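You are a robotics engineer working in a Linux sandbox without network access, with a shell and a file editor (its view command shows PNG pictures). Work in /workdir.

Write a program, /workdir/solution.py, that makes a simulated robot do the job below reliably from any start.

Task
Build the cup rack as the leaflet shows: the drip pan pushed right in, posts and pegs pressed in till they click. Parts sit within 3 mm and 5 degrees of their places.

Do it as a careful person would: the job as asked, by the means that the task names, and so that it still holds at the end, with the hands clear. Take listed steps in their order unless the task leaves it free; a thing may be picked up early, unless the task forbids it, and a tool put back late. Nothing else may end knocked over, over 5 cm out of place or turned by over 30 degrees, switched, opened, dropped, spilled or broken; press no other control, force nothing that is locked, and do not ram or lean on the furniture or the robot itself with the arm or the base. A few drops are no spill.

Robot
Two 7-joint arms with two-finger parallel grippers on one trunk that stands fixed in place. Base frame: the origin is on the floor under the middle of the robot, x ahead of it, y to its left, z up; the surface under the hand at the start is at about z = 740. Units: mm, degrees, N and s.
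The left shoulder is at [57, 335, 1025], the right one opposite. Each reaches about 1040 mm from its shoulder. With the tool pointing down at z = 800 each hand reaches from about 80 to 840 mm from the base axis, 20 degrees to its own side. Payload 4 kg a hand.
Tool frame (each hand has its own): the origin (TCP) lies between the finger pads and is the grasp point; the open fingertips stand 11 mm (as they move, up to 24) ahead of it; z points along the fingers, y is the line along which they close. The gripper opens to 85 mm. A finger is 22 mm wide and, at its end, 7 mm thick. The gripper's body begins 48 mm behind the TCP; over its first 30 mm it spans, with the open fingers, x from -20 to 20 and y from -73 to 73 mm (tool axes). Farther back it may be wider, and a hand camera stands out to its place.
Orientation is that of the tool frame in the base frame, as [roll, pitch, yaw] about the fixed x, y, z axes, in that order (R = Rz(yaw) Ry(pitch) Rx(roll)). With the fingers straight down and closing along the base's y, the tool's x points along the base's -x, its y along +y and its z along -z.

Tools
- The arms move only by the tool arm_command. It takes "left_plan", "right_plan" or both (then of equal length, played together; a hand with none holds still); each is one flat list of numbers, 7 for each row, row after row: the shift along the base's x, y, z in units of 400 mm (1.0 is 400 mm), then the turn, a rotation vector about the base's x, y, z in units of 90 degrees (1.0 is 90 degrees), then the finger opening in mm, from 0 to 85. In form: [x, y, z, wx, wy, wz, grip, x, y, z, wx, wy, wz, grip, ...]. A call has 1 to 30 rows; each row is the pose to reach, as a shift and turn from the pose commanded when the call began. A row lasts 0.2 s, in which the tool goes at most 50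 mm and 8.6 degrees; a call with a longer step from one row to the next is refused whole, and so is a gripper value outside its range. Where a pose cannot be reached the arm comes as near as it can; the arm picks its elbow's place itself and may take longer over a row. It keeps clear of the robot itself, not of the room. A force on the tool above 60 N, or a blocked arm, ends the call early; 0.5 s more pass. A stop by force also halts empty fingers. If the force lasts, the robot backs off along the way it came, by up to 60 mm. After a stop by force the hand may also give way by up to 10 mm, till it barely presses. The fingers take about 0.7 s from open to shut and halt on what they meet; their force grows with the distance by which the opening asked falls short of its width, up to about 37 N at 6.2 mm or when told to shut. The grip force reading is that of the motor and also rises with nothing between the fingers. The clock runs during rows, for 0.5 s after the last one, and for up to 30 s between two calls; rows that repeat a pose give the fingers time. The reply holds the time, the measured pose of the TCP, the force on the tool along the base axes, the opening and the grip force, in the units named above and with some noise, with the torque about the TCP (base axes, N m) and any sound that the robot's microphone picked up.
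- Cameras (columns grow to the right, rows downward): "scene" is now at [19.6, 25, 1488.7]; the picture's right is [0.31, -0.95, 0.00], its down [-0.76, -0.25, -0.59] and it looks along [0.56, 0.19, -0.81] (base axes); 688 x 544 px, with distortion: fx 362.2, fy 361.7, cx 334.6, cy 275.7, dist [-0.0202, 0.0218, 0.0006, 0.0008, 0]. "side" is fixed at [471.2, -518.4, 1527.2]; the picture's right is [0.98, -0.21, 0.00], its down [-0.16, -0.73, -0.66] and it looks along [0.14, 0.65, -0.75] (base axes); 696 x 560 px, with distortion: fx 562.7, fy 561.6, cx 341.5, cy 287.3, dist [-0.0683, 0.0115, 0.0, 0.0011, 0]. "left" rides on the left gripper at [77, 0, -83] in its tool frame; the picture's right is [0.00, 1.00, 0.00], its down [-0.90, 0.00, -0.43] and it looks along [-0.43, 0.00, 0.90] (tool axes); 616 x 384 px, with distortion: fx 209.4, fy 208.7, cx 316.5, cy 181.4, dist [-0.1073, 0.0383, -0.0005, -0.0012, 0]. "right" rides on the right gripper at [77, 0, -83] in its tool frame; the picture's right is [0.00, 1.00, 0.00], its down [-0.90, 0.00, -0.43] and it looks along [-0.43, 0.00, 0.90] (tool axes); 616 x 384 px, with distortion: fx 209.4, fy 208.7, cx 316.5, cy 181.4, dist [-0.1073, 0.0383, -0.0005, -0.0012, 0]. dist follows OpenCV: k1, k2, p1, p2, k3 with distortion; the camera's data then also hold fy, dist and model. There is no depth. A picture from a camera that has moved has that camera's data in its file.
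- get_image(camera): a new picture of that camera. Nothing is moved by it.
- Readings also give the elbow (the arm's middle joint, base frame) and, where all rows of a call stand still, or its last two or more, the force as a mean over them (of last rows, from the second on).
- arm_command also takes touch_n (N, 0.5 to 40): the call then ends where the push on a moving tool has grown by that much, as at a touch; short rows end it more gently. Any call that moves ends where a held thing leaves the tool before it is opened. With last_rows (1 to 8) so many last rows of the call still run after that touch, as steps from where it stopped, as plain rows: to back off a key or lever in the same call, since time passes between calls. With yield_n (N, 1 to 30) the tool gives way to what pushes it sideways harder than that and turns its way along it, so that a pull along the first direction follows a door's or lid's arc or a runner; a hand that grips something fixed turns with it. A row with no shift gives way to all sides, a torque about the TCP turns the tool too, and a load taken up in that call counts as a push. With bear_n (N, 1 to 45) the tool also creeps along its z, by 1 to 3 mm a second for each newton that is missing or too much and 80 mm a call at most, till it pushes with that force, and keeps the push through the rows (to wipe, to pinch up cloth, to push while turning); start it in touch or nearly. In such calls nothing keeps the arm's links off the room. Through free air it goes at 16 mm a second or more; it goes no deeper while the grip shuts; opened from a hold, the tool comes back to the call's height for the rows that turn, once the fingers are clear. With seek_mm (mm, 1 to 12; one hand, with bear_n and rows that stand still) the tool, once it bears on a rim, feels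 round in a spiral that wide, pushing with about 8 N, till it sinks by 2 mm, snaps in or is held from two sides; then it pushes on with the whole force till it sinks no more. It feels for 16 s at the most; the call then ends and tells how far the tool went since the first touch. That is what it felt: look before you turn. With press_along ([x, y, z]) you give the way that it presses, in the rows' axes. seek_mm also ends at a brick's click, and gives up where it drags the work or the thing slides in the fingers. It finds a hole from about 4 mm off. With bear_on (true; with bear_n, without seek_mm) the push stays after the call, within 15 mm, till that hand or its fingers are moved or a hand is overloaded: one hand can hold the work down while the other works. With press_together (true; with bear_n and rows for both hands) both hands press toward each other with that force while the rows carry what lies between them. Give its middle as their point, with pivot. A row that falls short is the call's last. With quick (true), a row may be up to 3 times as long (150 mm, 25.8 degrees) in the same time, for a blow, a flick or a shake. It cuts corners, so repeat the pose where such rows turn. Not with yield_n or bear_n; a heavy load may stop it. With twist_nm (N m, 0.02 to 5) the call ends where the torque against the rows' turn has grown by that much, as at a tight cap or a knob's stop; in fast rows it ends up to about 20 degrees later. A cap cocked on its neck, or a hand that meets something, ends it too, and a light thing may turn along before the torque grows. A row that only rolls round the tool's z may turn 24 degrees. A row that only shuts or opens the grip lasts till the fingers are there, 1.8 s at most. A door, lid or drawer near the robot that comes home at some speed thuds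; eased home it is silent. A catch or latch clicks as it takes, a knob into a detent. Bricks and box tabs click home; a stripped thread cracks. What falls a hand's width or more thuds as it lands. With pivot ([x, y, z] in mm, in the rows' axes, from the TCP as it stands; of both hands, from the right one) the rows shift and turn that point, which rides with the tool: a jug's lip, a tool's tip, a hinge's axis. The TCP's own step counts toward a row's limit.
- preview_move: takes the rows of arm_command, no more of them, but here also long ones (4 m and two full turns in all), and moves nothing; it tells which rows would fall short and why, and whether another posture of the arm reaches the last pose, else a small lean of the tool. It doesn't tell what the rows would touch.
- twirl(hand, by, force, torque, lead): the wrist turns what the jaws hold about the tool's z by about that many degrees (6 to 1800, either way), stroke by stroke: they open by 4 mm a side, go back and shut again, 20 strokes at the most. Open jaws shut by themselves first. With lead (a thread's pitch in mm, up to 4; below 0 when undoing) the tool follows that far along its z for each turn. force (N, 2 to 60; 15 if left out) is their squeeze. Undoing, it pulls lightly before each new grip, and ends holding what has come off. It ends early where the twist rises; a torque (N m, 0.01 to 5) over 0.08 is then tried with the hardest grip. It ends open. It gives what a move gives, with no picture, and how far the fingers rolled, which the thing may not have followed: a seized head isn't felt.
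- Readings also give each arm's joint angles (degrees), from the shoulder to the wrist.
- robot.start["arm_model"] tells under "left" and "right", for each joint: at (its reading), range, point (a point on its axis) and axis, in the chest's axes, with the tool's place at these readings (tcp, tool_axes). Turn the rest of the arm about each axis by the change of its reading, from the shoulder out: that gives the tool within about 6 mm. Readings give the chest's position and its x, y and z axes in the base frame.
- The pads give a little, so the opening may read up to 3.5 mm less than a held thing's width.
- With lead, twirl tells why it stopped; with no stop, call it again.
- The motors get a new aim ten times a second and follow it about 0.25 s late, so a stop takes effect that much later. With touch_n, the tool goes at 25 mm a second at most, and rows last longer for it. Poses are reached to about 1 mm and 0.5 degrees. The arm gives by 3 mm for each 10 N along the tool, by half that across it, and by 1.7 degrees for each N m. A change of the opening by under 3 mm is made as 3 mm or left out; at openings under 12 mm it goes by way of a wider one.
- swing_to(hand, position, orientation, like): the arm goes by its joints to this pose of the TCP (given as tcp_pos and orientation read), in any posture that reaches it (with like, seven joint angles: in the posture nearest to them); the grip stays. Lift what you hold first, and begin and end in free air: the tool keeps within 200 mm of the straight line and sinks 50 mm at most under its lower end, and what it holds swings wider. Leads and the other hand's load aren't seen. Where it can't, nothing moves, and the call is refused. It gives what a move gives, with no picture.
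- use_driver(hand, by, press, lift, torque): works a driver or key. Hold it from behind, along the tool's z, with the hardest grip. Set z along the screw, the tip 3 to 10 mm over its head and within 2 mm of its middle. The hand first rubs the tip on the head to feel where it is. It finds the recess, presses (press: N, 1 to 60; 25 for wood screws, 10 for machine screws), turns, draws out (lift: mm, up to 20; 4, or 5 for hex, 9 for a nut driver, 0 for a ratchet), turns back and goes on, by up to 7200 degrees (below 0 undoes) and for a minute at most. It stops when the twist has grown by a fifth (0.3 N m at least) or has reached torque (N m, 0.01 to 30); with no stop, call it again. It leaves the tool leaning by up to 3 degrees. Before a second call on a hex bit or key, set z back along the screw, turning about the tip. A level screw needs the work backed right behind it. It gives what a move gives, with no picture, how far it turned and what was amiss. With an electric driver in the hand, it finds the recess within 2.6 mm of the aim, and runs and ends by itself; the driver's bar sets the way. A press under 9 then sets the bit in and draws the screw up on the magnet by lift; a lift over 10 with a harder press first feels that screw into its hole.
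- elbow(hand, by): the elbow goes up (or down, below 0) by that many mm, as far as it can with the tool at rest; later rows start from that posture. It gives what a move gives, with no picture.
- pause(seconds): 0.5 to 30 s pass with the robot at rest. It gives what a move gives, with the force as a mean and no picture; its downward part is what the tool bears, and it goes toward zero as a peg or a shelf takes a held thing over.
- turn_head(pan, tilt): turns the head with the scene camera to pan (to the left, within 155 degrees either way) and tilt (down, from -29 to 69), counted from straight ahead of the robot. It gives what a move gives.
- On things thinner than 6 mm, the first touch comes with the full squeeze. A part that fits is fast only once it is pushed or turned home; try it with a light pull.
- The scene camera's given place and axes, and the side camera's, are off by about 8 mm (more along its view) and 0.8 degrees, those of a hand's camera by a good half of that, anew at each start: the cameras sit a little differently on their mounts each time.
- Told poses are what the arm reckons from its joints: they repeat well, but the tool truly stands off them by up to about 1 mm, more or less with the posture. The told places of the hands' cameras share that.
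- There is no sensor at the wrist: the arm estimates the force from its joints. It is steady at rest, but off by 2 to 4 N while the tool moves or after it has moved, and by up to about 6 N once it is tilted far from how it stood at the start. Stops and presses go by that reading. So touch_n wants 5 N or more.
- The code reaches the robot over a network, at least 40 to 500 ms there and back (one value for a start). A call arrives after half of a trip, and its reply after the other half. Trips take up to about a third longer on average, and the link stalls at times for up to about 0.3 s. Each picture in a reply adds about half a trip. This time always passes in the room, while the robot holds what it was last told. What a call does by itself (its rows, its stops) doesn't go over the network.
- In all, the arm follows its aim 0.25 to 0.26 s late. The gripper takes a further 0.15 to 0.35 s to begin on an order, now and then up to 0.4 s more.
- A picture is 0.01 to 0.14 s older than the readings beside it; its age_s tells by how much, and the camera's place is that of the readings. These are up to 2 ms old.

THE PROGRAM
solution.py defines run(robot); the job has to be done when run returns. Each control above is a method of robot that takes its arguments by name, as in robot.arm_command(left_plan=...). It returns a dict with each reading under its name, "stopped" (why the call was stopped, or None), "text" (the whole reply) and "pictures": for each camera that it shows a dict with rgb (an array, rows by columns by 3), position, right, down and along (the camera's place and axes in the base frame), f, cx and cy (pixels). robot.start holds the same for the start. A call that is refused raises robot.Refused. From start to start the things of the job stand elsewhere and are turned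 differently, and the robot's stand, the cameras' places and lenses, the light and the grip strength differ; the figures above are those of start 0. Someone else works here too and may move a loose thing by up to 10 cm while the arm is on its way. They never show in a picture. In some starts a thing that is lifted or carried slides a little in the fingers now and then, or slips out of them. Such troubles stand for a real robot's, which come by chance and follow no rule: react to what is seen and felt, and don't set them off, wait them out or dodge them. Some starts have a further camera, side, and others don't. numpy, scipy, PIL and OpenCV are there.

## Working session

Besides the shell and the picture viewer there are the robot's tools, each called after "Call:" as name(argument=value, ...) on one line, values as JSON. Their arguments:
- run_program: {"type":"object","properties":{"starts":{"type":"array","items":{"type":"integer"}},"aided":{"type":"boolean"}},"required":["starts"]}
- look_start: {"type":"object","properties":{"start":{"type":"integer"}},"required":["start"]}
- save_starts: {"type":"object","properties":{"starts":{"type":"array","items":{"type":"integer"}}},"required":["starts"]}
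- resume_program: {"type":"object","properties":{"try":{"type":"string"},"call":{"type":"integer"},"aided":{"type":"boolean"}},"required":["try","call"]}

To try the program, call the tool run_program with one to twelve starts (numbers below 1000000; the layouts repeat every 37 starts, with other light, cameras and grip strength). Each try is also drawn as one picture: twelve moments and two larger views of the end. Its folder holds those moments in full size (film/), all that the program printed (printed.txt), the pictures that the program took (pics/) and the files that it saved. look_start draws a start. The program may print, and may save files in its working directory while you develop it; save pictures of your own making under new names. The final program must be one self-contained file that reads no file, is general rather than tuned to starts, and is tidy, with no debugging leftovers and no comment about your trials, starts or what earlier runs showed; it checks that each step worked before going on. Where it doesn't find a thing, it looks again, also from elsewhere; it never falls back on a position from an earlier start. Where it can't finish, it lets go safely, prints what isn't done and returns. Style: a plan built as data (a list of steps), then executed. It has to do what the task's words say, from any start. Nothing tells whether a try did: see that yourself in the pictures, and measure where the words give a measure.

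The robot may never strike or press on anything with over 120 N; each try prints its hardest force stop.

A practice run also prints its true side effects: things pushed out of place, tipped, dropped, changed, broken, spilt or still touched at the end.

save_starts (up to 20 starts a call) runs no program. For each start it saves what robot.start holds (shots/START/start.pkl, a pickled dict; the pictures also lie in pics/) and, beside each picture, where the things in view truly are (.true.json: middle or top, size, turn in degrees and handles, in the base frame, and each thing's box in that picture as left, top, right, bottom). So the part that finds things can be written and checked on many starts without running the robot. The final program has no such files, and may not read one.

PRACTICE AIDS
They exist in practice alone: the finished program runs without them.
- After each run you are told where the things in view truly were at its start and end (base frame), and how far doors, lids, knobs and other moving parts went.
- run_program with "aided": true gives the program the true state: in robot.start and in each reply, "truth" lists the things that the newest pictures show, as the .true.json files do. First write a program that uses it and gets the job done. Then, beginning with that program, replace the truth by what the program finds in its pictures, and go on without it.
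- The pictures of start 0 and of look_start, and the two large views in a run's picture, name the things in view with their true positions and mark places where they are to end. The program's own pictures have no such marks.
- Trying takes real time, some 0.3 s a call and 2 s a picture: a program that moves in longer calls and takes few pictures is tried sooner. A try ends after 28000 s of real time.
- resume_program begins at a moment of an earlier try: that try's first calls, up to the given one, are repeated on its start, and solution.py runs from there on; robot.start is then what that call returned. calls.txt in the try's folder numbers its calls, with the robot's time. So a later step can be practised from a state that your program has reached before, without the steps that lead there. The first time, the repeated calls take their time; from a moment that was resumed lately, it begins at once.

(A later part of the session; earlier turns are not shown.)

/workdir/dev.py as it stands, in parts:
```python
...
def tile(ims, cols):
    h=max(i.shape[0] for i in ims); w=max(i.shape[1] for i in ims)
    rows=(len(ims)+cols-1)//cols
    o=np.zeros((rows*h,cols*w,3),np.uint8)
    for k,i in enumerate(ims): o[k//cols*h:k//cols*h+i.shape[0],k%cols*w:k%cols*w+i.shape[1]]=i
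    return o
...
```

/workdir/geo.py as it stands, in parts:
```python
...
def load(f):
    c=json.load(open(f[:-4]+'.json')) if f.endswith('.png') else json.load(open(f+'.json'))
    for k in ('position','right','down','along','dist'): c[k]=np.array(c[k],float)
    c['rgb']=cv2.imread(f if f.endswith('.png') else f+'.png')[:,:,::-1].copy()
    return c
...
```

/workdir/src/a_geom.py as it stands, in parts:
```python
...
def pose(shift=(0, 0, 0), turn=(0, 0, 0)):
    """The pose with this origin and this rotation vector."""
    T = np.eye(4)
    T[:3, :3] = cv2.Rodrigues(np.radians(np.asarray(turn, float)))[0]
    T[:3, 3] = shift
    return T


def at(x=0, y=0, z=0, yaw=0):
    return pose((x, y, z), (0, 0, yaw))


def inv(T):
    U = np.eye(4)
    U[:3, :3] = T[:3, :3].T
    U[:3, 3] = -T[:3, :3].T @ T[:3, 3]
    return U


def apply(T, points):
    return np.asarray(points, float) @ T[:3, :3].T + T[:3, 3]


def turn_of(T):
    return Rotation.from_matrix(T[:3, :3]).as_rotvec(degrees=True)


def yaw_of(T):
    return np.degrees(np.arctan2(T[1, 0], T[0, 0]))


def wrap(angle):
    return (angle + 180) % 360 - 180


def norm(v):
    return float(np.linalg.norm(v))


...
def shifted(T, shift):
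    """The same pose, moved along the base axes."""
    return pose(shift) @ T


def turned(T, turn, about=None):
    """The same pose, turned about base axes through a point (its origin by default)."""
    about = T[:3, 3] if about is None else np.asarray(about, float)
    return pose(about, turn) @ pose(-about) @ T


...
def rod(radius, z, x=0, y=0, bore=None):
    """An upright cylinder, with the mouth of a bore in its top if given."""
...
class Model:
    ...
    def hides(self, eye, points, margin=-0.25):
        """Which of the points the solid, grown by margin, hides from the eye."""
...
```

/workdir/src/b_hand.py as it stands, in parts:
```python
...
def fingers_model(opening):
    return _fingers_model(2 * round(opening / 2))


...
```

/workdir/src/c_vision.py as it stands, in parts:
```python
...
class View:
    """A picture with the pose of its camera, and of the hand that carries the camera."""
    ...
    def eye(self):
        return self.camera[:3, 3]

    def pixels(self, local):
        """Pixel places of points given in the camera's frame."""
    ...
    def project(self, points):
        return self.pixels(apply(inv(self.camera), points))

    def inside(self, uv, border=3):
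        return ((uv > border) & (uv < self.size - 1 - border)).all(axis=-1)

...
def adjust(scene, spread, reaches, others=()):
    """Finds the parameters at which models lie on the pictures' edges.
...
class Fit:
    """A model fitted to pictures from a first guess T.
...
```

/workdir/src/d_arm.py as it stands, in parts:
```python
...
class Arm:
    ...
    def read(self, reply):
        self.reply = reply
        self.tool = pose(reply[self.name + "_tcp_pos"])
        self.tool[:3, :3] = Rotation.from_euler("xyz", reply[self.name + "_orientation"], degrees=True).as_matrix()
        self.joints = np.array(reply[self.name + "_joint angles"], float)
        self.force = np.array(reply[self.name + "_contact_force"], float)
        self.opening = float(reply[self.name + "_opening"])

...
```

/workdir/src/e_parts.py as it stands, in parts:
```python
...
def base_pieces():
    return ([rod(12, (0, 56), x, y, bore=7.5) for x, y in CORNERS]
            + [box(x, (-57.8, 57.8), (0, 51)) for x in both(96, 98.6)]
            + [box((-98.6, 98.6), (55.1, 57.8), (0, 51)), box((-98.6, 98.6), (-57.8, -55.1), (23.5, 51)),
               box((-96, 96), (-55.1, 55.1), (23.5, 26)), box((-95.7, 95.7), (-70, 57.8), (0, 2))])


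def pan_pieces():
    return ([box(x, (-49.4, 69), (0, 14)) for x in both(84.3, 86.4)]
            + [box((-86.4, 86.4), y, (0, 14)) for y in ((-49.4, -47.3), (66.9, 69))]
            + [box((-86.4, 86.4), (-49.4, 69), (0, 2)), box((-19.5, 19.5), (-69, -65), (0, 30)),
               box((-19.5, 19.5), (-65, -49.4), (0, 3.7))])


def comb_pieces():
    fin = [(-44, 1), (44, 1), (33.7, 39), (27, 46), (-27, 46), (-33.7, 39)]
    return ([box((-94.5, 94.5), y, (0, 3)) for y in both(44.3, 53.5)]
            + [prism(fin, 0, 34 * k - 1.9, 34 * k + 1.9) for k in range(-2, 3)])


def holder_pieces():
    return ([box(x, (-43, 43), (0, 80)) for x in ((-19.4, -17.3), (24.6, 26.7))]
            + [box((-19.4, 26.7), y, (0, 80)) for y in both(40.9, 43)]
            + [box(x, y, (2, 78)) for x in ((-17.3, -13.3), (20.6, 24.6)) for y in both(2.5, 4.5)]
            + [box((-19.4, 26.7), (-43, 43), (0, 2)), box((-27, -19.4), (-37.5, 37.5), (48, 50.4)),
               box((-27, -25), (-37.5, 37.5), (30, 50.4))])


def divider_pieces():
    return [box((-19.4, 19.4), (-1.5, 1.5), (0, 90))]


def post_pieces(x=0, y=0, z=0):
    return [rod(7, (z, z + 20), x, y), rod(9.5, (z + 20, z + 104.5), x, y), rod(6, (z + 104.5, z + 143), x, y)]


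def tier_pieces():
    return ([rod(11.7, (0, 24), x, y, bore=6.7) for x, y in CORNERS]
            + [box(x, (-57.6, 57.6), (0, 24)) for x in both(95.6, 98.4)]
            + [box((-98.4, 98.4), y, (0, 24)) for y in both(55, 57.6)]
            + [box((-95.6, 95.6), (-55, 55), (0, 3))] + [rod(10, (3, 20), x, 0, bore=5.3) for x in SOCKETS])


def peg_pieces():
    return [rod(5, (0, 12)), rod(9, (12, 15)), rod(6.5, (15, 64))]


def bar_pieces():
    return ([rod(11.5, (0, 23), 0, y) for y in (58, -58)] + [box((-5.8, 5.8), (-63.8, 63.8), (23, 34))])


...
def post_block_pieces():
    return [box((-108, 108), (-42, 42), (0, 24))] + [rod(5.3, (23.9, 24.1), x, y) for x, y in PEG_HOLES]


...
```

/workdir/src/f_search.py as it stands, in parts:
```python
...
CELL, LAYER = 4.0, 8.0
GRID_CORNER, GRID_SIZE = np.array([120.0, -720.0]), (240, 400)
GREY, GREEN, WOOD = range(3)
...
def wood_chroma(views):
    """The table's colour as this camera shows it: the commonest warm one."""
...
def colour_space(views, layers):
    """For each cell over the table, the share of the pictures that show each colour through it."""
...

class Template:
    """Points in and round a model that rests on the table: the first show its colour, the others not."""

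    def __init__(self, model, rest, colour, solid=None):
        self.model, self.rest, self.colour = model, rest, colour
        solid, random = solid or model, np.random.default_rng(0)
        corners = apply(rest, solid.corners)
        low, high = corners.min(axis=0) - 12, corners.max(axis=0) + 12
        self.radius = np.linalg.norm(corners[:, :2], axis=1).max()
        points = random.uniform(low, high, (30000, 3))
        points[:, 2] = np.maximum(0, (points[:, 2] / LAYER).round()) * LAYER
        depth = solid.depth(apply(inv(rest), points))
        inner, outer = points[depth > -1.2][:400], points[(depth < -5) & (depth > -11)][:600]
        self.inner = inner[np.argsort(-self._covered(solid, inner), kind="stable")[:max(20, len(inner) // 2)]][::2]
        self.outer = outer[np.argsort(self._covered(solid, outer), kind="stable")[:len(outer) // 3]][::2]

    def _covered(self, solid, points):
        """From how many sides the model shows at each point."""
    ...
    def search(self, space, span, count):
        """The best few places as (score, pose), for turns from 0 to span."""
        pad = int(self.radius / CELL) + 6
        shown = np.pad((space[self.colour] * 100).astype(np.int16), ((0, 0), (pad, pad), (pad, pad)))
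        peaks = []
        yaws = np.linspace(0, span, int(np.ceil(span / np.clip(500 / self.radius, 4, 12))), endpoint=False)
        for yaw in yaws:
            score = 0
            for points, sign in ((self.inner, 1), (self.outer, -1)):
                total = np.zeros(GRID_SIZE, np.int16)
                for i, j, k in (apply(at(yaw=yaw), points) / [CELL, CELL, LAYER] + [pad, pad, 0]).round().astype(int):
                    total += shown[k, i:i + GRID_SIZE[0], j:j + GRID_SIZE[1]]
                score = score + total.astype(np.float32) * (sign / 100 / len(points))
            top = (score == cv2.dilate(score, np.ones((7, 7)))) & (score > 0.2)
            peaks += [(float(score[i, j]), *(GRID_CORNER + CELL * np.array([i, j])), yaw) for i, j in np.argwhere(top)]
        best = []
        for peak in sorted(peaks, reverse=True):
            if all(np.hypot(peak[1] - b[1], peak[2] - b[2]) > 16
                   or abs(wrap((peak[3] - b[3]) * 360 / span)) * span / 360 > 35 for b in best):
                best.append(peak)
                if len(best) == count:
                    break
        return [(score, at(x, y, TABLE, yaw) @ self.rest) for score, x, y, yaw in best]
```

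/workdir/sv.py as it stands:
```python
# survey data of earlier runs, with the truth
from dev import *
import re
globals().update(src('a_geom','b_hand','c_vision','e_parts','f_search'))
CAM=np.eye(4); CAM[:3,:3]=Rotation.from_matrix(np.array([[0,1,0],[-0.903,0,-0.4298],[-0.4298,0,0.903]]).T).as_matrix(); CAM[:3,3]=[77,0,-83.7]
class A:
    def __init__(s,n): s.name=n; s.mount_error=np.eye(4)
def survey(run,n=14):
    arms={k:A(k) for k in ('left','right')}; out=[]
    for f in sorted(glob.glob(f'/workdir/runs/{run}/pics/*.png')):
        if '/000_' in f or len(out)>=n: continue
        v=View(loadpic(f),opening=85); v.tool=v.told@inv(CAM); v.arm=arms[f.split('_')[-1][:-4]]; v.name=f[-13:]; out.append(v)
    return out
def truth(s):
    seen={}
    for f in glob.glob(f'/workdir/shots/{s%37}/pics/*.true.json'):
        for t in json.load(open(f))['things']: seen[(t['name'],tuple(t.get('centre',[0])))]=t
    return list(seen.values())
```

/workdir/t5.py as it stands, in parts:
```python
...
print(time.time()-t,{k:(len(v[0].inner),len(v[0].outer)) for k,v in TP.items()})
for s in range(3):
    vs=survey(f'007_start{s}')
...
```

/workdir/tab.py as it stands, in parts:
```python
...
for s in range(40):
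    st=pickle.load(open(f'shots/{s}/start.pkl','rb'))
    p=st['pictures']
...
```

View /workdir/v/a.png

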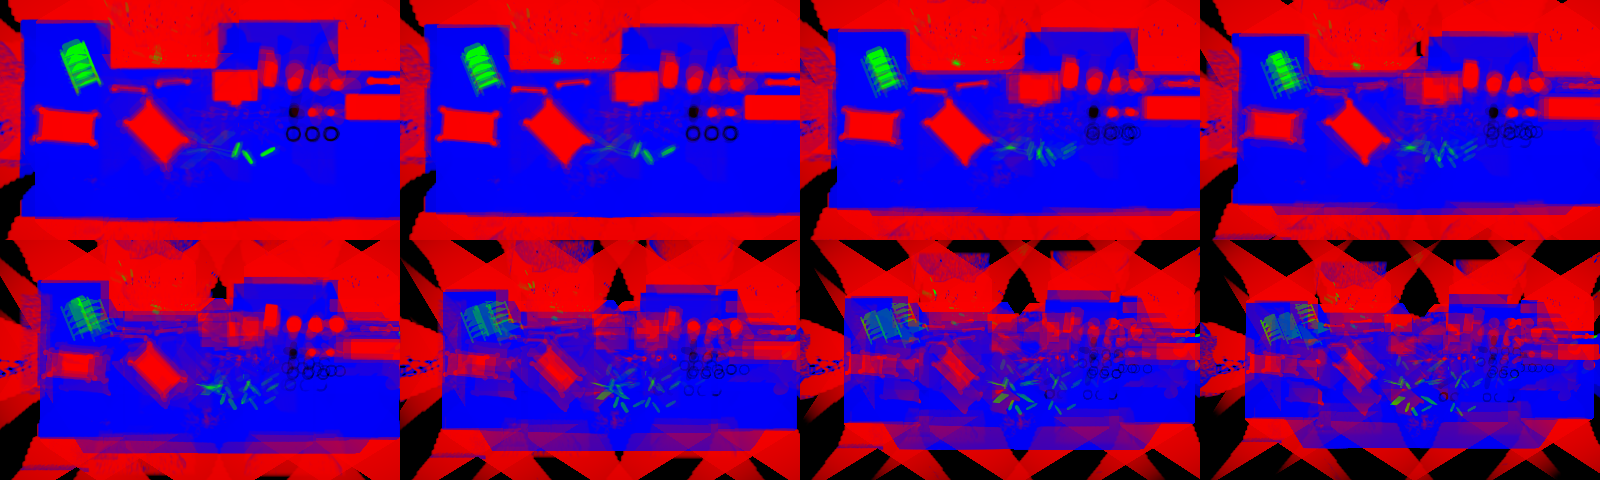

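```bash
cd /workdir && python3 - <<'EOF'
s=open('/workdir/src/f_search.py').read()
s=s.replace('''        inner, outer = points[depth > -1.2][:400], points[(depth < -5) & (depth > -11)][:600]
        self.inner = inner[np.argsort(-self._covered(solid, inner), kind="stable")[:max(20, len(inner) // 2)]][::2]
        self.outer = outer[np.argsort(self._covered(solid, outer), kind="stable")[:len(outer) // 3]][::2]
''','''        inner, outer = points[depth > -0.5][:600], points[(depth < -5) & (depth > -10)][:1500]
        self.inner = inner[self._covered(solid, inner + [3, 3, 0]) * self._covered(solid, inner - [3, 3, 0]) < 64][:150]
        self.inner = np.vstack([self.inner, inner[-50:]])
        self.outer = outer[self._covered(solid, outer) <= 5][:200]
''')
s=s.replace('''        shown = np.pad((space[self.colour] * 100).astype(np.int16), ((0, 0), (pad, pad), (pad, pad)))
''','''        own, bare = (np.pad((100 * share).astype(np.int16), ((0, 0), (pad, pad), (pad, pad)))
                     for share in (space[self.colour] ** 3, 1 - (1 - space[WOOD]) ** 3))
''')
s=s.replace('''            score = 0
            for points, sign in ((self.inner, 1), (self.outer, -1)):''','''            score = 1
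            for points, shown in ((self.inner, own), (self.outer, bare)):''')
s=s.replace("score = score + total.astype(np.float32) * (sign / 100 / len(points))","score = score * total.astype(np.float32) / (100 * len(points))")
s=s.replace("(score > 0.2)","(score > 0.05)")
open('/workdir/src/f_search.py','w').write(s)
EOF
sed -i 's/for s in range(3)/for s in range(6)/' t5.py; python3 t5.py | grep -v space | cut -c1-200
```

```text
0.3420727252960205 {'cup rack base': (113, 200), 'upper tier': (137, 200), 'drip pan': (111, 200), 'chopstick holder': (200, 200), 'saucer comb': (200, 200), 'carrying bar': (200, 200), 'divider': (20
cup rack base 0.4 [(553, 250, -135)] | 0.59(548 244 44) 0.59(552 256 -131) 0.54(564 604 -91) 0.48(576 608 88)
upper tier 0.2 [(572, 607, 85)] | 0.56(576 608 84) 0.50(552 248 48) 0.46(568 236 56) 0.44(592 612 100)
drip pan 0.3 [(724, -65, -90)] | 0.64(728 -68 -90) 0.58(740 -60 94) 0.54(568 632 -94) 0.52(744 -48 148)
chopstick holder 0.2 [(775, -207, 83)] | 0.56(776 -208 87) 0.52(776 -200 -97) 0.47(648 -528 -87) 0.44(648 -536 87)
saucer comb 0.2 [(807, 556, 22)] | 0.40(804 556 22) 0.39(836 568 22) 0.36(772 544 22) 0.33(828 548 103)
carrying bar 0.2 [(718, 361, 178), (746, 188, 5)] | 0.43(748 -652 0) 0.42(680 -420 117) 0.40(620 -504 173) 0.39(660 -492 34)
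divider 0.1 [(488, 34, -97)] | 0.36(748 508 119) 0.35(832 564 108) 0.34(776 524 132) 0.34(740 524 108)
cup peg 0.2 [(479, -68, 54), (451, -114, 139), (473, -195, -166)] | 0.44(472 -200 119) 0.42(776 544 -72) 0.42(776 544 108) 0.42(448 -116 -144)
post block 0.4 [(582, -129, -87)] | 0.59(820 576 -88) 0.58(820 556 -88) 0.57(864 556 88) 0.56(864 580 93)
cup rack base 0.4 [(600, 213, -85)] | 0.66(596 216 -84) 0.58(600 212 96) 0.52(392 448 -12) 0.50(600 236 -91)
upper tier 0.2 [(400, 452, 168)] | 0.55(392 456 168) 0.47(396 432 0) 0.45(612 224 104) 0.43(620 204 108)
drip pan 0.3 [(724, -115, -90)] | 0.59(748 -108 90) 0.58(728 -108 -90) 0.48(732 -132 -31) 0.48(732 -112 76)
chopstick holder 0.2 [(878, -246, -50)] | 0.47(648 -584 -77) 0.43(648 -596 87) 0.41(888 -244 -48) 0.41(568 292 -77)
saucer comb 0.2 [(780, 559, 161)] | 0.36(784 556 162) 0.35(816 544 162) 0.31(848 536 162) 0.30(752 572 162)
carrying bar 0.2 [(722, 327, 180), (731, 58, 176)] | 0.51(724 328 0) 0.44(732 52 173) 0.39(532 268 6) 0.39(660 -544 34)
divider 0.1 [(411, 115, -100)] | 0.48(812 524 72) 0.43(408 112 72) 0.33(816 540 48) 0.31(812 536 108)
cup peg 0.2 [(473, -27, 175), (504, -144, 154), (455, -233, -95)] | 0.43(876 548 -96) 0.41(456 -232 -167) 0.41(872 540 84) 0.41(452 -232 12)
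post block 0.4 [(582, -145, -92)] | 0.61(824 568 -88) 0.57(872 568 88) 0.57(828 532 -93) 0.57(872 532 88)
cup rack base 0.4 [(611, 203, -92)] | 0.64(608 204 -91) 0.60(608 200 88) 0.58(464 496 -84) 0.49(628 200 100)
upper tier 0.2 [(473, 494, 93)] | 0.53(472 500 92) 0.45(624 208 96) 0.43(492 508 108) 0.43(472 472 88)
drip pan 0.3 [(740, -113, -92)] | 0.59(744 -108 -90) 0.59(764 -108 90) 0.53(456 508 -85) 0.52(472 508 90)
chopstick holder 0.2 [(789, -265, -92)] | 0.55(796 -264 -87) 0.55(796 -272 87) 0.45(644 -584 -77) 0.43(644 -596 87)
saucer comb 0.2 [(677, 448, 96)] | 0.33(672 480 94) 0.33(676 448 94) 0.31(680 412 94) 0.29(652 444 90)
carrying bar 0.2 [(423, 267, 128), (745, 95, 164)] | 0.40(552 264 0) 0.40(520 552 0) 0.40(744 92 159) 0.39(816 -284 90)
divider 0.1 [(398, 135, -101)] | 0.43(660 476 12) 0.43(660 444 0) 0.41(664 412 0) 0.38(660 476 156)
cup peg 0.2 [(471, -72, 170), (564, -155, 90), (494, -213, 0)] | 0.44(668 512 12) 0.41(688 516 -167) 0.39(672 512 180) 0.38(672 480 0)
post block 0.4 [(588, -155, -90)] | 0.59(824 548 -93) 0.57(852 -212 -88) 0.57(852 -244 -88) 0.56(868 548 88)
cup rack base 0.4 [(617, 81, -90)] | 0.62(612 80 92) 0.59(616 84 -91) 0.56(532 460 -104) 0.52(540 460 76)
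upper tier 0.2 [(536, 460, 73)] | 0.59(540 460 72) 0.49(620 84 92) 0.45(736 -256 88) 0.44(564 456 88)
drip pan 0.3 [(724, -215, -90)] | 0.75(724 -212 -90) 0.66(744 -212 90) 0.54(740 -196 148) 0.53(728 -204 67)
chopstick holder 0.2 [(712, -361, -68)] | 0.47(716 -368 107) 0.47(648 -684 87) 0.46(712 -360 -68) 0.45(648 -676 -77)
saucer comb 0.2 [(804, 427, -119)] | 0.41(800 428 63) 0.38(784 400 63) 0.37(816 460 63) 0.33(772 372 63)
carrying bar 0.2 [(410, 121, -130), (749, 45, -11)] | 0.46(744 48 166) 0.41(672 136 0) 0.39(616 184 90) 0.38(572 400 166)
divider 0.1 [(481, -43, -51)] | 0.46(480 -40 119) 0.45(804 464 156) 0.39(776 360 156) 0.39(760 368 156)
cup peg 0.2 [(519, -223, -170), (559, -252, 95), (473, -289, 102)] | 0.53(788 360 144) 0.50(808 392 144) 0.49(784 364 -36) 0.49(788 404 -23)
post block 0.4 [] | 0.60(816 532 -88) 0.58(820 -520 -88) 0.57(864 -464 88) 0.57(864 -520 88)
cup rack base 0.4 [(699, 129, -92)] | 0.56(696 128 88) 0.55(696 128 -91) 0.53(636 444 -91) 0.52(648 448 92)
upper tier 0.2 [(643, 445, 91)] | 0.60(648 448 92) 0.43(668 456 108) 0.42(696 128 88) 0.42(648 420 84)
drip pan 0.4 [(782, -171, -89)] | 0.57(800 -168 90) 0.56(784 -176 -90) 0.54(636 468 -90) 0.54(636 436 -90)
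chopstick holder 0.2 [(841, -312, -83)] | 0.46(840 -320 87) 0.46(696 -632 -77) 0.44(844 -312 -97) 0.43(692 -636 87)
saucer comb 0.2 [(867, 525, -119)] | 0.52(868 520 63) 0.50(884 552 63) 0.49(852 492 63) 0.39(900 580 58)
carrying bar 0.2 [(485, 311, -34), (521, 143, -114)] | 0.41(592 400 0) 0.39(592 500 6) 0.38(644 348 83) 0.38(696 492 0)
divider 0.1 [(575, 40, -93)] | 0.52(832 500 156) 0.51(848 528 156) 0.48(860 560 156) 0.48(824 468 156)
cup peg 0.2 [(505, -153, 118), (555, -266, -157), (539, -331, -67)] | 0.50(920 576 156) 0.50(904 544 156) 0.48(884 512 144) 0.48(896 548 -23)
post block 0.4 [(619, -190, -90)] | 0.58(872 -212 -88) 0.58(852 540 -88) 0.58(916 -224 88) 0.58(872 -264 -88)
cup rack base 0.4 [(513, 169, 4)] | 0.62(508 164 4) 0.57(504 520 -59) 0.57(512 164 -176) 0.53(504 524 119)
upper tier 0.2 [(509, 520, 117)] | 0.60(508 520 116) 0.47(520 148 16) 0.47(524 528 132) 0.43(752 -252 104)
drip pan 0.3 [(724, -165, -90)] | 0.76(728 -164 -90) 0.69(748 -164 90) 0.56(492 532 -63) 0.56(520 512 117)
chopstick holder 0.2 [(756, -312, -85)] | 0.52(764 -320 97) 0.50(764 -316 -87) 0.48(648 -644 87) 0.47(648 -632 -87)
saucer comb 0.2 [(877, 392, 176)] | 0.33(848 392 175) 0.32(880 392 175) 0.30(864 392 85) 0.30(860 376 81)
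carrying bar 0.1 [(733, 96, 23), (691, -30, 105)] | 0.45(692 -28 103) 0.39(552 428 117) 0.38(460 596 96) 0.38(528 596 20)
divider 0.1 [(573, 3, -78)] | 0.46(808 380 84) 0.45(864 444 0) 0.41(804 360 72) 0.40(848 428 59)
cup peg 0.2 [(503, -138, 172), (458, -203, -147), (452, -259, -162)] | 0.46(816 400 -96) 0.44(816 396 84) 0.43(848 396 84) 0.41(820 428 -96)
post block 0.4 [(569, -190, -90)] | 0.60(820 572 -88) 0.56(864 -456 93) 0.55(868 560 88) 0.55(892 -260 88)
```

```bash
cd /workdir && cat >> src/f_search.py <<'EOF'


def calibrate(views, things):
    """Finds how each hand's camera sits on its mount, from (model, pose) of things on the table."""
    arms = list({view.arm: 0 for view in views})
    pairs = [(view, k) for k, (model, T) in enumerate(things) for view in best_views(views, model, T, 9)]

    def mount_error(x, arm):
        i = 6 * arms.index(arm)
        return arm.mount_error @ pose(x[i:i + 3], x[i + 3:i + 6])

    def scene(x):
        errors = {arm: mount_error(x, arm) for arm in arms}
        poses = [shifted(turned(T, (0, 0, yaw)), (dx, dy, 0))
                 for (_, T), (dx, dy, yaw) in zip(things, x[6 * len(arms):].reshape(-1, 3))]
        return [(view, view.told @ errors[view.arm], things[k][0], poses[k]) for view, k in pairs]

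    x, _, score = adjust(scene, [4, 4, 4, 0.5, 0.5, 0.5] * len(arms) + [8, 8, 5] * len(things), (7, 5, 4, 3, 2, 2))
    for arm in arms:
        arm.mount_error = mount_error(x, arm)
    for view in views:
        view.camera = view.told @ view.arm.mount_error
    return score


def best_views(views, model, T, count):
    """The pictures in which a model shows largest and least hidden."""
    points, worth = apply(T, model.corners[::3]), []
    for view in views:
        local = apply(inv(view.camera), points)
        seen = (local[:, 2] > 15) & view.inside(view.pixels(local))
        seen &= ~fingers_model(view.opening).hides(apply(inv(view.tool), view.eye), apply(inv(view.tool), points))
        worth.append(seen.mean() ** 2 * 350 / np.linalg.norm(local, axis=1).mean())
    return [views[k] for k in np.argsort(worth)[::-1][:count] if worth[k] > 0.2]
EOF
cat > t6.py <<'EOF'
from sv import *
import time
M={'cup rack base':Model(base_pieces()),'upper tier':Model(tier_pieces()),'drip pan':Model(pan_pieces()),'chopstick holder':Model(holder_pieces()),'saucer comb':Model(comb_pieces())}
out={}
for s in range(6):
  for names in (list(M),list(M)[:3]):
    vs=survey(f'007_start{s}')
    th=[(M[t['name']],at(*t['centre'][:2],740,t['yaw'])@at(3,-3,0,2)) for t in truth(s) if t['name'] in names]
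    t=time.time(); sc=calibrate(vs,th); arms={v.arm.name:v.arm for v in vs}
    print(s,round(time.time()-t,1),round(sc,2),*[np.r_[a.mount_error[:3,3],turn_of(a.mount_error)].round(2) for a in arms.values()])
    if len(names)==5:
        out[s]={k:a.mount_error for k,a in arms.items()}
        for t in truth(s):
            if t['name'] in M:
                T=at(*t['centre'][:2],740,t['yaw']); f=Fit(M[t['name']],T,best_views(vs,M[t['name']],T,5),[5,5,3,.01,.01,3])
                print('     ',t['name'],f.change[[0,1,2,5]].round(1),round(f.score,2),end='')
        print()
pickle.dump(out,open('cal007.pkl','wb'))
EOF
python3 t6.py
```

```text
0 1.5 0.76 [ 2.87  2.96 -6.83  0.33  0.36 -0.1 ] [ 1.87  1.14 -2.38 -0.3  -0.38 -0.49]
      cup rack base [ 1.1 -0.   0.8 -0.4] 0.8      drip pan [ 2.2 -0.2  0.2 -0.1] 0.66      saucer comb [-0.5 -0.3 -0.4  0. ] 0.86      chopstick holder [-0.7  0.6 -0.3  0.1] 0.67      upper tier [-0.3  0.4 -0.8  0.1] 0.85
0 1.0 0.77 [ 2.89  2.65 -6.8   0.27  0.36 -0.1 ] [ 1.82  1.5  -1.43 -0.31 -0.31 -0.51]
1 1.5 0.79 [-1.01  2.82  6.45 -0.11  0.36  0.08] [ 1.59 -1.07  9.69  0.16 -0.01 -0.05]
      cup rack base [-0.8 -0.1  0.2 -0.3] 0.81      drip pan [-1.7 -0.1 -0.3 -0. ] 0.69      saucer comb [ 0.5 -0.7  0.  -0.4] 0.84      chopstick holder [ 0.1  1.2 -0.1 -0.3] 0.76      upper tier [ 0.3 -0.3 -0.3 -0.5] 0.82
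1 1.0 0.78 [-1.14  2.84  6.45 -0.11  0.37  0.08] [ 1.39 -0.86 10.14  0.16  0.03 -0.06]
2 1.6 0.79 [ 1.28  2.87  5.42 -0.06 -0.49 -0.28] [ 2.1   1.13 10.57  0.44 -0.11 -0.45]
      cup rack base [-1.5 -0.6  0.1  0.1] 0.84      drip pan [-2.2 -0.5 -0.4  0.3] 0.67      saucer comb [ 1.4  0.4 -0.2 -0.2] 0.88      chopstick holder [-0.2 -0.3  0.3 -0.3] 0.71      upper tier [ 0.8  1.1  0.1 -0. ] 0.82
2 1.0 0.79 [ 1.01  3.07  5.67 -0.03 -0.45 -0.27] [ 1.77  1.74 10.36  0.5  -0.08 -0.46]
3 1.6 0.74 [  1.62   0.32 -11.22  -0.16   0.14   0.02] [-1.04  2.15 -1.41 -0.28 -0.07  0.27]
      cup rack base [-0.2  0.2  0.3 -0.2] 0.77      drip pan [-0.1 -1.  -1.8 -0.5] 0.72      saucer comb [-1.6  1.  -0.6  0.2] 0.86      chopstick holder [-0.8 -1.3  0.9 -0.5] 0.68      upper tier [ 2.2 -0.4 -0.3 -0.1] 0.79
3 1.0 0.74 [  2.09   0.28 -11.04  -0.17   0.09  -0.06] [-0.95  2.34 -1.25 -0.26 -0.12  0.34]
4 1.4 0.81 [-0.76 -1.41  1.25  0.33  0.44 -0.19] [ 3.29 -0.82 -2.33  0.23  0.36 -0.4 ]
      cup rack base [-0.9 -0.4  0.3  0.4] 0.84      drip pan [-0.9  0.7 -0.7  0.5] 0.78      saucer comb [-0.5  0.1 -0.6  0.4] 0.87      chopstick holder [-0.2  1.6 -0.7 -0.2] 0.76      upper tier [ 0.4  0.4 -0.2 -0. ] 0.86
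4 1.0 0.81 [-0.85 -1.5   1.23  0.32  0.46 -0.19] [ 3.56 -0.76 -2.18  0.23  0.36 -0.41]
5 1.5 0.69 [ 4.58  1.74 -0.55 -0.29  0.01  0.12] [-1.75  2.63  4.13 -0.32  0.19 -0.18]
      cup rack base [-0.3 -0.4  0.3  0.4] 0.73      drip pan [-0.3  0.2 -1.   0. ] 0.75      saucer comb [-0.8 -0.3 -1.  -0.2] 0.71      chopstick holder [ 1.3 -0.  -1.4 -0.4] 0.79      upper tier [ 0.7  0.2 -0.3  0. ] 0.64
5 1.0 0.68 [ 4.63  1.93 -0.48 -0.25  0.    0.12] [-1.78  2.23  4.22 -0.36  0.19 -0.17]
```

```bash
cd /workdir && python3 - <<'EOF'
s=open('/workdir/src/f_search.py').read()
a=s.index('class Template'); b=s.index('def calibrate')
s=s[:a]+'''def footprint(model, T, margin=0.0):
    """The cells of the table that lie under a model, or within margin of those."""
    cells = (apply(T, model.corners)[:, :2] - GRID_CORNER) / CELL
    mask = np.ones(GRID_SIZE, np.uint8)
    cv2.fillConvexPoly(mask, cv2.convexHull(cells[:, ::-1].round().astype(np.int32)), 0)
    return cv2.distanceTransform(mask, cv2.DIST_L2, 5) * CELL <= margin


class Template:
    """Points in and round a model that rests on the table: the first show its colour, the others not.

    span: after how many degrees of turn it looks the same.
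    """

    def __init__(self, model, rest, colour, span):
        self.rest, self.colour, self.span = rest, colour, span
        corners = apply(rest, model.corners)
        self.radius = np.linalg.norm(corners[:, :2], axis=1).max()
        points = np.random.default_rng(0).uniform(corners.min(axis=0) - 12, corners.max(axis=0) + 12, (40000, 3))
        points[:, 2] = np.maximum(0, (points[:, 2] / LAYER).round()) * LAYER
        depth = model.depth(apply(inv(rest), points))

        def covered(points):
            """From how many of eight sides the model shows at each point."""
            eyes = [np.array([230 * np.cos(a), 230 * np.sin(a), 500]) for a in np.radians(range(0, 360, 45))]
            return sum(model.hides(apply(inv(rest), eye), apply(inv(rest), eye + (points - eye) * 501
                                                                / (500 - points[:, 2:])), 0.5) for eye in eyes)

        inner, outer = points[depth > -0.5][:600], points[(depth < -5) & (depth > -10)][:1500]
        rim = covered(inner + [3, 3, 0]) + covered(inner - [3, 3, 0]) < 16
        self.inner = np.vstack([inner[rim][:150], inner[-50:]])
        self.outer = outer[covered(outer) <= 5][:200]

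    def search(self, space, allowed, count):
        """The best few places as (score, pose), with the model's origin over an allowed cell."""
        pad = int(self.radius / CELL) + 6
        own, bare = (np.pad((100 * share).astype(np.int16), ((0, 0), (pad, pad), (pad, pad)))
                     for share in (space[self.colour] ** 2, (1 - space[self.colour]) * np.sqrt(space.sum(axis=0))))
        peaks = []
        for yaw in np.linspace(0, self.span, int(np.ceil(self.span / np.clip(500 / self.radius, 4, 12))), False):
            score = allowed.astype(np.float32)
            for points, shown, power in ((self.inner, own, 1), (self.outer, bare, 1.5)):
                total = np.zeros(GRID_SIZE, np.int16)
                for i, j, k in (apply(at(yaw=yaw), points) / [CELL, CELL, LAYER] + [pad, pad, 0]).round().astype(int):
                    total += shown[k, i:i + GRID_SIZE[0], j:j + GRID_SIZE[1]]
                score *= (total.astype(np.float32) / (100 * len(points))) ** power
            top = (score == cv2.dilate(score, np.ones((7, 7)))) & (score > 0.06)
            peaks += [(float(score[i, j]), *(GRID_CORNER + CELL * np.array([i, j])), yaw) for i, j in np.argwhere(top)]
        best = []
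        for peak in sorted(peaks, reverse=True):
            if all(np.hypot(peak[1] - b[1], peak[2] - b[2]) > 16
                   or abs(wrap((peak[3] - b[3]) * 360 / self.span)) * self.span / 360 > 45 for b in best):
                best.append(peak)
                if len(best) == count:
                    break
        return [(score, at(x, y, TABLE, yaw) @ self.rest) for score, x, y, yaw in best]


def table_top(space):
    """The cells that the table covers, whatever stands on them."""
    wood = cv2.morphologyEx((space[WOOD, 0] > 0.7).astype(np.uint8), cv2.MORPH_OPEN, np.ones((5, 5)))
    _, labels, stats, _ = cv2.connectedComponentsWithStats(wood)
    cells = np.argwhere(labels == 1 + stats[1:, cv2.CC_STAT_AREA].argmax())
    return cv2.fillConvexPoly(np.zeros(GRID_SIZE, np.uint8), cv2.convexHull(cells[:, ::-1].astype(np.int32)), 1) > 0


'''+s[b:]
open('/workdir/src/f_search.py','w').write(s)
EOF
cat > t5.py <<'EOF'
from sv import *
import time
I=np.eye(4)
LY=pose((0,0,8),(0,93,0))@at(z=-32)
posts=[p for x,y in POST_HOLES for p in post_pieces(x,y,4)]
tops=Model([rod(r,(z-3,z+1),x,y) for x,y in POST_HOLES for r,z in ((8,108),(5,146))])
MM={'cup rack base':(base_pieces(),I,GREY,360,1),'upper tier':(tier_pieces(),I,GREY,180,1),'saucer comb':(comb_pieces(),I,GREEN,180,1),'drip pan':(pan_pieces(),I,GREY,360,1),
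'chopstick holder':(holder_pieces(),I,GREY,360,1),'carrying bar':(bar_pieces(),I,GREY,180,2),'post block':(post_block_pieces()+posts,I,GREY,360,1),
'divider':(divider_pieces(),at(z=4),GREEN,180,1),'cup peg':(peg_pieces(),LY,GREEN,360,3)}
MD={k:Model(v[0]) for k,v in MM.items()}
TP={k:Template(tops if k=='post block' else MD[k],*v[1:4]) for k,v in MM.items()}
cal=pickle.load(open('cal007.pkl','rb'))
for s in range(6):
    vs=survey(f'007_start{s}')
    for side in ('left','right'):
        V=[v for v in vs if v.arm.name==side]; V[0].arm.wood=wood_chroma(V)
    for v in vs: v.camera=v.told@cal[s][v.arm.name]
    sp=colour_space(vs,22); allowed=table_top(sp); found=[]
    for n,tp in TP.items():
        t=time.time(); r=tp.search(sp,allowed,6+2*MM[n][4]); out=[]
        for sc,T in r:
            V=best_views(vs,MD[n],T,4)
            if not V: continue
            f=Fit(MD[n],T,V,[5,5,.01,.01,.01,6],(4,3,2),frame=T@inv(tp.rest),others=found)
            out.append((sc+f.score,sc,f.score,f.pose@inv(tp.rest)))
        out.sort(key=lambda o:-o[0])
        tr=[(*np.int32(th['centre'][:2]).tolist(),int(th['yaw'])) for th in truth(s) if th['name']==n]
        print(n[-6:],round(time.time()-t,1),*tr,'|',' '.join('%.2f+%.2f(%d %d %d)'%(o[1],o[2],*o[3][:2,3],yaw_of(o[3])) for o in out[:2+2*MM[n][4]-(MM[n][4]==1)]))
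        for o in out[:1 if n!='carrying bar' else 2]:
            found.append((MD[n],o[3]@tp.rest)); allowed&=~footprint(*found[-1])
EOF
python3 t5.py | cut -c1-250
```

```text
k base 1.2 (553, 250, -135) | 0.43+0.43(569 603 -93) 0.36+0.38(573 606 87) 0.34+0.27(548 608 -79)
r tier 1.0 (572, 607, 85) | 0.27+0.35(576 243 59) 0.26+0.33(556 207 24) 0.27+0.29(609 283 159)
r comb 0.7 (807, 556, 22) | 0.25+0.87(806 555 22) 0.26+0.76(837 568 22) 0.26+0.72(775 542 22)
ip pan 0.8 (724, -65, -90) | 0.43+0.70(723 -67 -90) 0.44+0.63(743 -67 89) 0.34+0.35(650 -595 -89)
holder 0.8 (775, -207, 83) | 0.34+0.68(774 -207 83) 0.26+0.57(774 -201 -94) 0.27+0.40(800 -211 82)
ng bar 0.6 (718, 361, 178) (746, 188, 5) | 0.43+0.77(717 360 -2) 0.39+0.80(744 186 5) 0.25+0.51(715 330 177) 0.29+0.46(731 246 16) 0.26+0.43(727 300 12) 0.28+0.42(718 398 -2)
 block 1.4 (582, -129, -87) | 0.45+0.66(581 -130 -86) 0.39+0.52(584 -189 -86) 0.44+0.47(625 -127 93)
ivider 0.3 (488, 34, -97) | 0.38+0.62(487 33 81) 0.18+0.44(823 257 88) 0.21+0.38(492 16 108)
up peg 0.6 (479, -68, 54) (451, -114, 139) (473, -195, -166) | 0.53+0.71(473 -196 119) 0.46+0.65(480 -68 -21) 0.48+0.60(451 -114 -145) 0.50+0.54(472 -195 -60) 0.47+0.49(451 -114 33) 0.45+0.52(479 -67 153) 0.33+0.49(481 -92 -144) 0.34+0.45(479 -93 35)
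k base 1.1 (600, 213, -85) | 0.35+0.81(599 213 -85) 0.39+0.38(400 451 -12) 0.33+0.29(558 242 14)
r tier 0.9 (400, 452, 168) | 0.41+0.82(399 452 167) 0.35+0.32(404 433 0) 0.34+0.32(397 470 175)
r comb 0.7 (780, 559, 161) | 0.31+0.85(779 559 160) 0.30+0.72(811 548 160) 0.31+0.70(747 571 160)
ip pan 0.8 (724, -115, -90) | 0.43+0.70(723 -113 -90) 0.44+0.63(743 -113 89) 0.34+0.40(708 -148 0)
holder 0.7 (878, -246, -50) | 0.25+0.32(867 -245 -12) 0.27+0.21(723 -346 78) 0.25+0.22(721 -363 115)
ng bar 0.5 (722, 327, 180) (731, 58, 176) | 0.44+0.79(721 327 0) 0.34+0.75(730 58 175) 0.28+0.39(721 362 0) 0.25+0.40(720 292 178) 0.23+0.39(779 153 129) 0.25+0.33(768 302 125)
 block 1.2 (582, -145, -92) | 0.46+0.54(626 -144 88) 0.47+0.14(380 -572 94) 0.46+0.14(337 -575 -88)
ivider 0.3 (411, 115, -100) | 0.40+0.65(410 115 79) 0.25+0.38(418 114 104) 0.25+0.23(405 116 23)
up peg 0.6 (473, -27, 175) (504, -144, 154) (455, -233, -95) | 0.57+0.72(454 -231 -169) 0.51+0.73(473 -26 100) 0.49+0.71(502 -143 79) 0.54+0.55(452 -232 10) 0.50+0.52(472 -23 -77) 0.49+0.50(502 -143 -101) 0.29+0.40(485 -57 -61) 0.31+0.37(474 -235 -15
k base 1.0 (611, 203, -92) | 0.35+0.84(610 204 -91) 0.33+0.80(610 204 88) 0.45+0.35(470 496 -85)
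r tier 0.9 (473, 494, 93) | 0.39+0.81(471 494 92) 0.35+0.34(491 498 108) 0.30+0.37(468 538 94)
r comb 0.8 (677, 448, 96) | 0.22+0.87(676 449 95) 0.24+0.75(679 415 95) 0.23+0.73(672 483 95)
ip pan 0.8 (740, -113, -92) | 0.50+0.70(739 -111 -91) 0.49+0.63(759 -111 88) 0.35+0.30(762 -147 0)
holder 0.7 (789, -265, -92) | 0.36+0.72(788 -264 -92) 0.37+0.62(788 -272 87) 0.33+0.44(824 -265 -91)
ng bar 0.5 (423, 267, 128) (745, 95, 164) | 0.36+0.76(421 267 127) 0.36+0.76(743 96 164) 0.23+0.42(709 124 119) 0.23+0.41(539 370 16) 0.27+0.37(499 348 144) 0.23+0.39(481 360 165)
 block 1.3 (588, -155, -90) | 0.46+0.69(587 -153 -90) 0.42+0.49(631 -154 89) 0.48+0.08(376 -568 92)
ivider 0.3 (398, 135, -101) | 0.37+0.69(397 135 77) 0.17+0.40(818 254 82) 0.14+0.41(818 254 40)
up peg 0.6 (471, -72, 170) (564, -155, 90) (494, -213, 0) | 0.50+0.69(491 -212 74) 0.47+0.69(468 -72 -115) 0.49+0.56(491 -212 -105) 0.44+0.54(469 -70 63) 0.30+0.41(477 -244 -116) 0.26+0.36(489 -49 33) 0.28+0.32(483 -234 68) 0.24+0.34(474 -38 93)
k base 1.1 (617, 81, -90) | 0.45+0.40(537 461 -106) 0.38+0.32(539 462 74) 0.34+0.28(555 468 82)
r tier 1.0 (536, 460, 73) | 0.34+0.26(734 -201 88) 0.28+0.24(733 -268 88) 0.29+0.19(691 -249 7)
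r comb 0.8 (804, 427, -119) | 0.35+0.86(805 427 61) 0.33+0.73(789 398 61) 0.34+0.71(821 457 61)
ip pan 0.8 (724, -215, -90) | 0.27+0.40(632 133 -179) 0.28+0.37(633 129 0) 0.29+0.34(602 130 -178)
holder 0.8 (712, -361, -68) | 0.31+0.69(710 -360 -68) 0.29+0.65(713 -367 111) 0.27+0.37(744 -346 -67)
ng bar 0.5 (410, 121, -130) (749, 45, -11) | 0.36+0.72(748 45 168) 0.35+0.71(409 121 49) 0.24+0.40(720 144 43) 0.23+0.31(507 106 112) 0.23+0.31(507 62 67) 0.23+0.24(795 285 90)
 block 1.2 | 0.50+0.11(821 -460 -89) 0.50+0.10(861 -447 92) 0.47+0.13(870 499 87)
ivider 0.3 (481, -43, -51) | 0.42+0.66(481 -42 127) 0.27+0.37(476 -47 157) 0.23+0.31(478 -30 74)
up peg 0.6 (519, -223, -170) (559, -252, 95) (473, -289, 102) | 0.53+0.68(471 -288 26) 0.52+0.59(472 -287 -153) 0.46+0.63(517 -222 -95) 0.46+0.53(517 -222 83) 0.32+0.40(504 -254 -117) 0.31+0.40(501 -263 59) 0.27+0.37(445 -306 -139) 0.26+0.36(527 -196
k base 1.1 (699, 129, -92) | 0.45+0.41(642 445 -88) 0.45+0.40(642 446 91) 0.34+0.32(642 477 91)
r tier 1.0 (643, 445, 91) | 0.32+0.29(794 -156 92) 0.29+0.24(752 -204 7) 0.28+0.20(715 432 70)
r comb 0.6 (867, 525, -119) | 0.33+0.83(866 525 61) 0.34+0.72(883 555 61) 0.34+0.68(850 495 61)
ip pan 0.8 (782, -171, -89) | 0.27+0.31(858 -355 170) 0.29+0.29(685 198 -179) 0.28+0.28(695 183 -169)
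holder 0.7 (841, -312, -83) | 0.24+0.27(772 -409 106) 0.23+0.24(884 -288 -17) 0.23+0.23(769 -488 99)
ng bar 0.5 (485, 311, -34) (521, 143, -114) | 0.41+0.76(484 311 146) 0.38+0.78(521 143 66) 0.28+0.39(614 289 29) 0.25+0.35(731 286 29) 0.24+0.35(489 158 64) 0.25+0.31(674 287 150)
 block 1.3 (619, -190, -90) | 0.48+0.77(619 -189 -89) 0.44+0.52(663 -189 90) 0.47+0.10(403 -600 89)
ivider 0.3 (575, 40, -93) | 0.30+0.75(574 40 87) 0.17+0.44(823 183 86) 0.22+0.37(546 -320 32)
up peg 0.6 (505, -153, 118) (555, -266, -157) (539, -331, -67) | 0.54+0.72(538 -330 -141) 0.50+0.73(504 -152 43) 0.52+0.72(554 -264 -82) 0.51+0.55(539 -330 38) 0.49+0.57(554 -265 98) 0.47+0.58(504 -152 -137) 0.35+0.49(557 -299 91) 0.35+0.44(557 -294 
k base 1.0 (513, 169, 4) | 0.32+0.70(512 168 4) 0.43+0.36(508 518 -61) 0.36+0.36(509 520 116)
r tier 1.0 (509, 520, 117) | 0.41+0.68(508 520 117) 0.32+0.37(521 495 119) 0.36+0.31(518 529 127)
r comb 0.7 (877, 392, 176) | 0.22+0.59(843 394 175) 0.24+0.47(809 397 -4) 0.23+0.47(944 387 176)
ip pan 0.8 (724, -165, -90) | 0.54+0.79(724 -164 -89) 0.51+0.72(743 -164 89) 0.33+0.40(705 -181 -179)
holder 0.7 (756, -312, -85) | 0.35+0.79(755 -313 -85) 0.34+0.73(756 -320 94) 0.31+0.44(794 -310 -87)
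ng bar 0.5 (733, 96, 23) (691, -30, 105) | 0.36+0.70(732 95 22) 0.30+0.68(691 -29 104) 0.24+0.38(764 127 68) 0.25+0.37(720 126 22) 0.23+0.32(767 142 82) 0.24+0.29(687 -631 0)
 block 1.2 (569, -190, -90) | 0.45+0.54(612 -190 90) 0.49+0.18(817 463 -93) 0.47+0.18(863 454 83)
ivider 0.3 (573, 3, -78) | 0.37+0.69(572 4 101) 0.20+0.35(861 336 173) 0.19+0.33(830 336 170)
up peg 0.6 (503, -138, 172) (458, -203, -147) (452, -259, -162) | 0.52+0.78(458 -203 138) 0.51+0.73(502 -138 -112) 0.48+0.74(451 -259 -87) 0.51+0.57(456 -202 -42) 0.50+0.57(502 -138 66) 0.49+0.56(451 -259 94) 0.35+0.50(460 -234 -113) 0.33+0.46(453 -2
```

```bash
cd /workdir && python3 - <<'EOF'
s=open('/workdir/src/f_search.py').read()
s=s.replace("(space[self.colour] ** 2, (1 - space[self.colour]) * np.sqrt(space.sum(axis=0)))","(space[self.colour] ** PA, 1 - (1 - space[WOOD]) ** PB)").replace("(self.outer, bare, 1.5)","(self.outer, bare, PC)").replace("score > 0.06","score > 0.02")
open('/workdir/src/f_search.py','w').write(s)
EOF
cat > t7.py <<'EOF'
exec(open('t5.py').read().split("for s in range")[0])
G=Template.search.__globals__
data=[]
for s in range(6):
    vs=survey(f'007_start{s}')
    for side in ('left','right'):
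        V=[v for v in vs if v.arm.name==side]; V[0].arm.wood=wood_chroma(V)
    for v in vs: v.camera=v.told@cal[s][v.arm.name]
    sp=colour_space(vs,22); tr=truth(s)
    if s==3: tr.append(dict(name='post block',centre=[583,-250],yaw=-85))
    data.append((sp,table_top(sp),tr))
for G['PA'],G['PB'],G['PC'] in ((3,3,1),(3,3,2),(5,3,2),(2,2,2),(3,2,1.5),(1,1,1),(2,1,1),(1,2,3)):
    res={n:[] for n in TP}
    for sp,allowed,tr in data:
        allowed=allowed.copy()
        for n,tp in TP.items():
            r=tp.search(sp,allowed,25); T=[t for t in tr if t['name']==n and not(n=='cup peg' and t['tilt']==0)]
            def near(U,d): return [np.hypot(*(U[:2,3]-t['centre'][:2]))<d and (n=='cup peg' or abs(wrap(2*(yaw_of(U)-t['yaw'])))<25) for t in T]
            D={'drip pan':26,'post block':50,'saucer comb':40}.get(n,12)
            good=[max([sc for sc,U in r if near(U@inv(tp.rest),D)[k]],default=0) for k in range(len(T))]
            bad=[sc for sc,U in r if all(np.hypot(*((U@inv(tp.rest))[:2,3]-t['centre'][:2]))>D+35 for t in T)]
            res[n].append(min(good)/max(bad,default=0.02))
            if n not in('cup peg','post block'):
                for t in T: allowed&=~footprint(MD[n],at(*t['centre'][:2],740,t['yaw']),4)
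    print(G['PA'],G['PB'],G['PC'],' '.join(f"{n[-4:]} {min(v):.2f}/{np.median(v):.2f}" for n,v in res.items()))
EOF
python3 t7.py
```

```text
3 3 1 base 1.01/1.10 tier 1.38/1.55 comb 1.84/10.39  pan 1.34/1.50 lder 0.91/1.16  bar 1.03/1.28 lock 0.99/1.13 ider 1.09/1.92  peg 1.70/2.13
3 3 2 base 0.80/0.98 tier 1.45/1.60 comb 1.08/1.66  pan 1.42/1.88 lder 0.00/1.39  bar 1.31/1.49 lock 1.25/1.40 ider 1.13/1.99  peg 1.96/26.17
5 3 2 base 0.81/1.00 tier 1.45/1.61 comb 1.11/1.61  pan 1.41/1.87 lder 0.82/1.37  bar 1.20/1.44 lock 1.25/1.45 ider 0.90/1.91  peg 1.75/21.52
2 2 2 base 0.67/0.84 tier 1.38/1.51 comb 0.95/1.43  pan 1.42/1.89 lder 0.00/1.33  bar 1.37/1.56 lock 1.14/1.27 ider 1.11/1.74  peg 2.15/27.20
3 2 1.5 base 0.79/0.95 tier 1.37/1.51 comb 1.22/1.66  pan 1.36/1.74 lder 0.89/1.32  bar 1.24/1.40 lock 1.06/1.24 ider 1.08/1.91  peg 1.84/25.24
1 1 1 base 0.73/0.82 tier 1.25/1.31 comb 1.23/1.61  pan 1.24/1.51 lder 0.92/1.23  bar 1.24/1.33 lock 0.89/0.98 ider 0.99/1.38  peg 1.88/2.06
2 1 1 base 0.77/0.87 tier 1.27/1.37 comb 1.36/1.55  pan 1.22/1.48 lder 1.00/1.29  bar 1.21/1.27 lock 0.84/1.00 ider 1.03/1.67  peg 1.81/24.67
1 2 3 base 0.00/0.65 tier 1.22/1.47 comb 0.00/1.05  pan 1.52/1.75 lder 0.00/0.96  bar 1.33/1.40 lock 1.17/1.26 ider 1.06/1.32  peg 2.34/29.43
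```

```bash
cd /workdir && python3 - <<'EOF'
s=open('/workdir/src/f_search.py').read()
s=s.replace("** PA,","** 3,").replace("** PB)","** 3)").replace("bare, PC)","bare, 1.4)").replace("score > 0.02","score > 0.05")
open('/workdir/src/f_search.py','w').write(s)
EOF
cat > t8.py <<'EOF'
from sv import *
ims=[]
for s in range(37):
    st=pickle.load(open(f'shots/{s}/start.pkl','rb')); v=View(st['pictures']['scene'])
    x,y=np.meshgrid(np.arange(1000,120,-4.),np.arange(760,-520,-4.),indexing='ij')
    im=cv2.remap(v.rgb[:,:,::-1].copy(),v.project(np.dstack([x,y,0*x+740])).astype(np.float32),None,cv2.INTER_LINEAR)//2+60
    for t in truth(s):
        sz=np.array(t['size'][:2])/2
        if t['name']=='cup peg': sz=np.array([9,32 if t['tilt'] else 9])
        P=apply(at(*t['centre'][:2],0,t['yaw']),[(a*sz[0],b*sz[1],0) for a,b in ((1,1),(-1,1),(-1,-1),(1,-1))])
        col={'cup rack base':(255,0,0),'upper tier':(255,200,0),'drip pan':(255,255,255),'cup peg':(0,255,0),'divider':(0,255,255),'saucer comb':(0,160,0),'chopstick holder':(255,0,255),'carrying bar':(0,0,255)}.get(t['name'],(0,0,0))
        Q=np.c_[(760-P[:,1])/4,(1000-P[:,0])/4].round().astype(np.int32)
        cv2.polylines(im,[Q],True,col,1,cv2.LINE_AA)
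        if t['name'] in('cup rack base','drip pan'): cv2.line(im,tuple(Q[2]),tuple(Q[3]),col,3)
    cv2.line(im,(190,0),(190,220),(90,90,90)); cv2.line(im,(0,150),(320,150),(90,90,90))
    cv2.putText(im,str(s),(3,14),0,.5,(0,255,255),2); ims.append(im)
cv2.imwrite('v/a.png',tile(ims,6))
EOF
python3 t8.py
```

```text
(no output)
```

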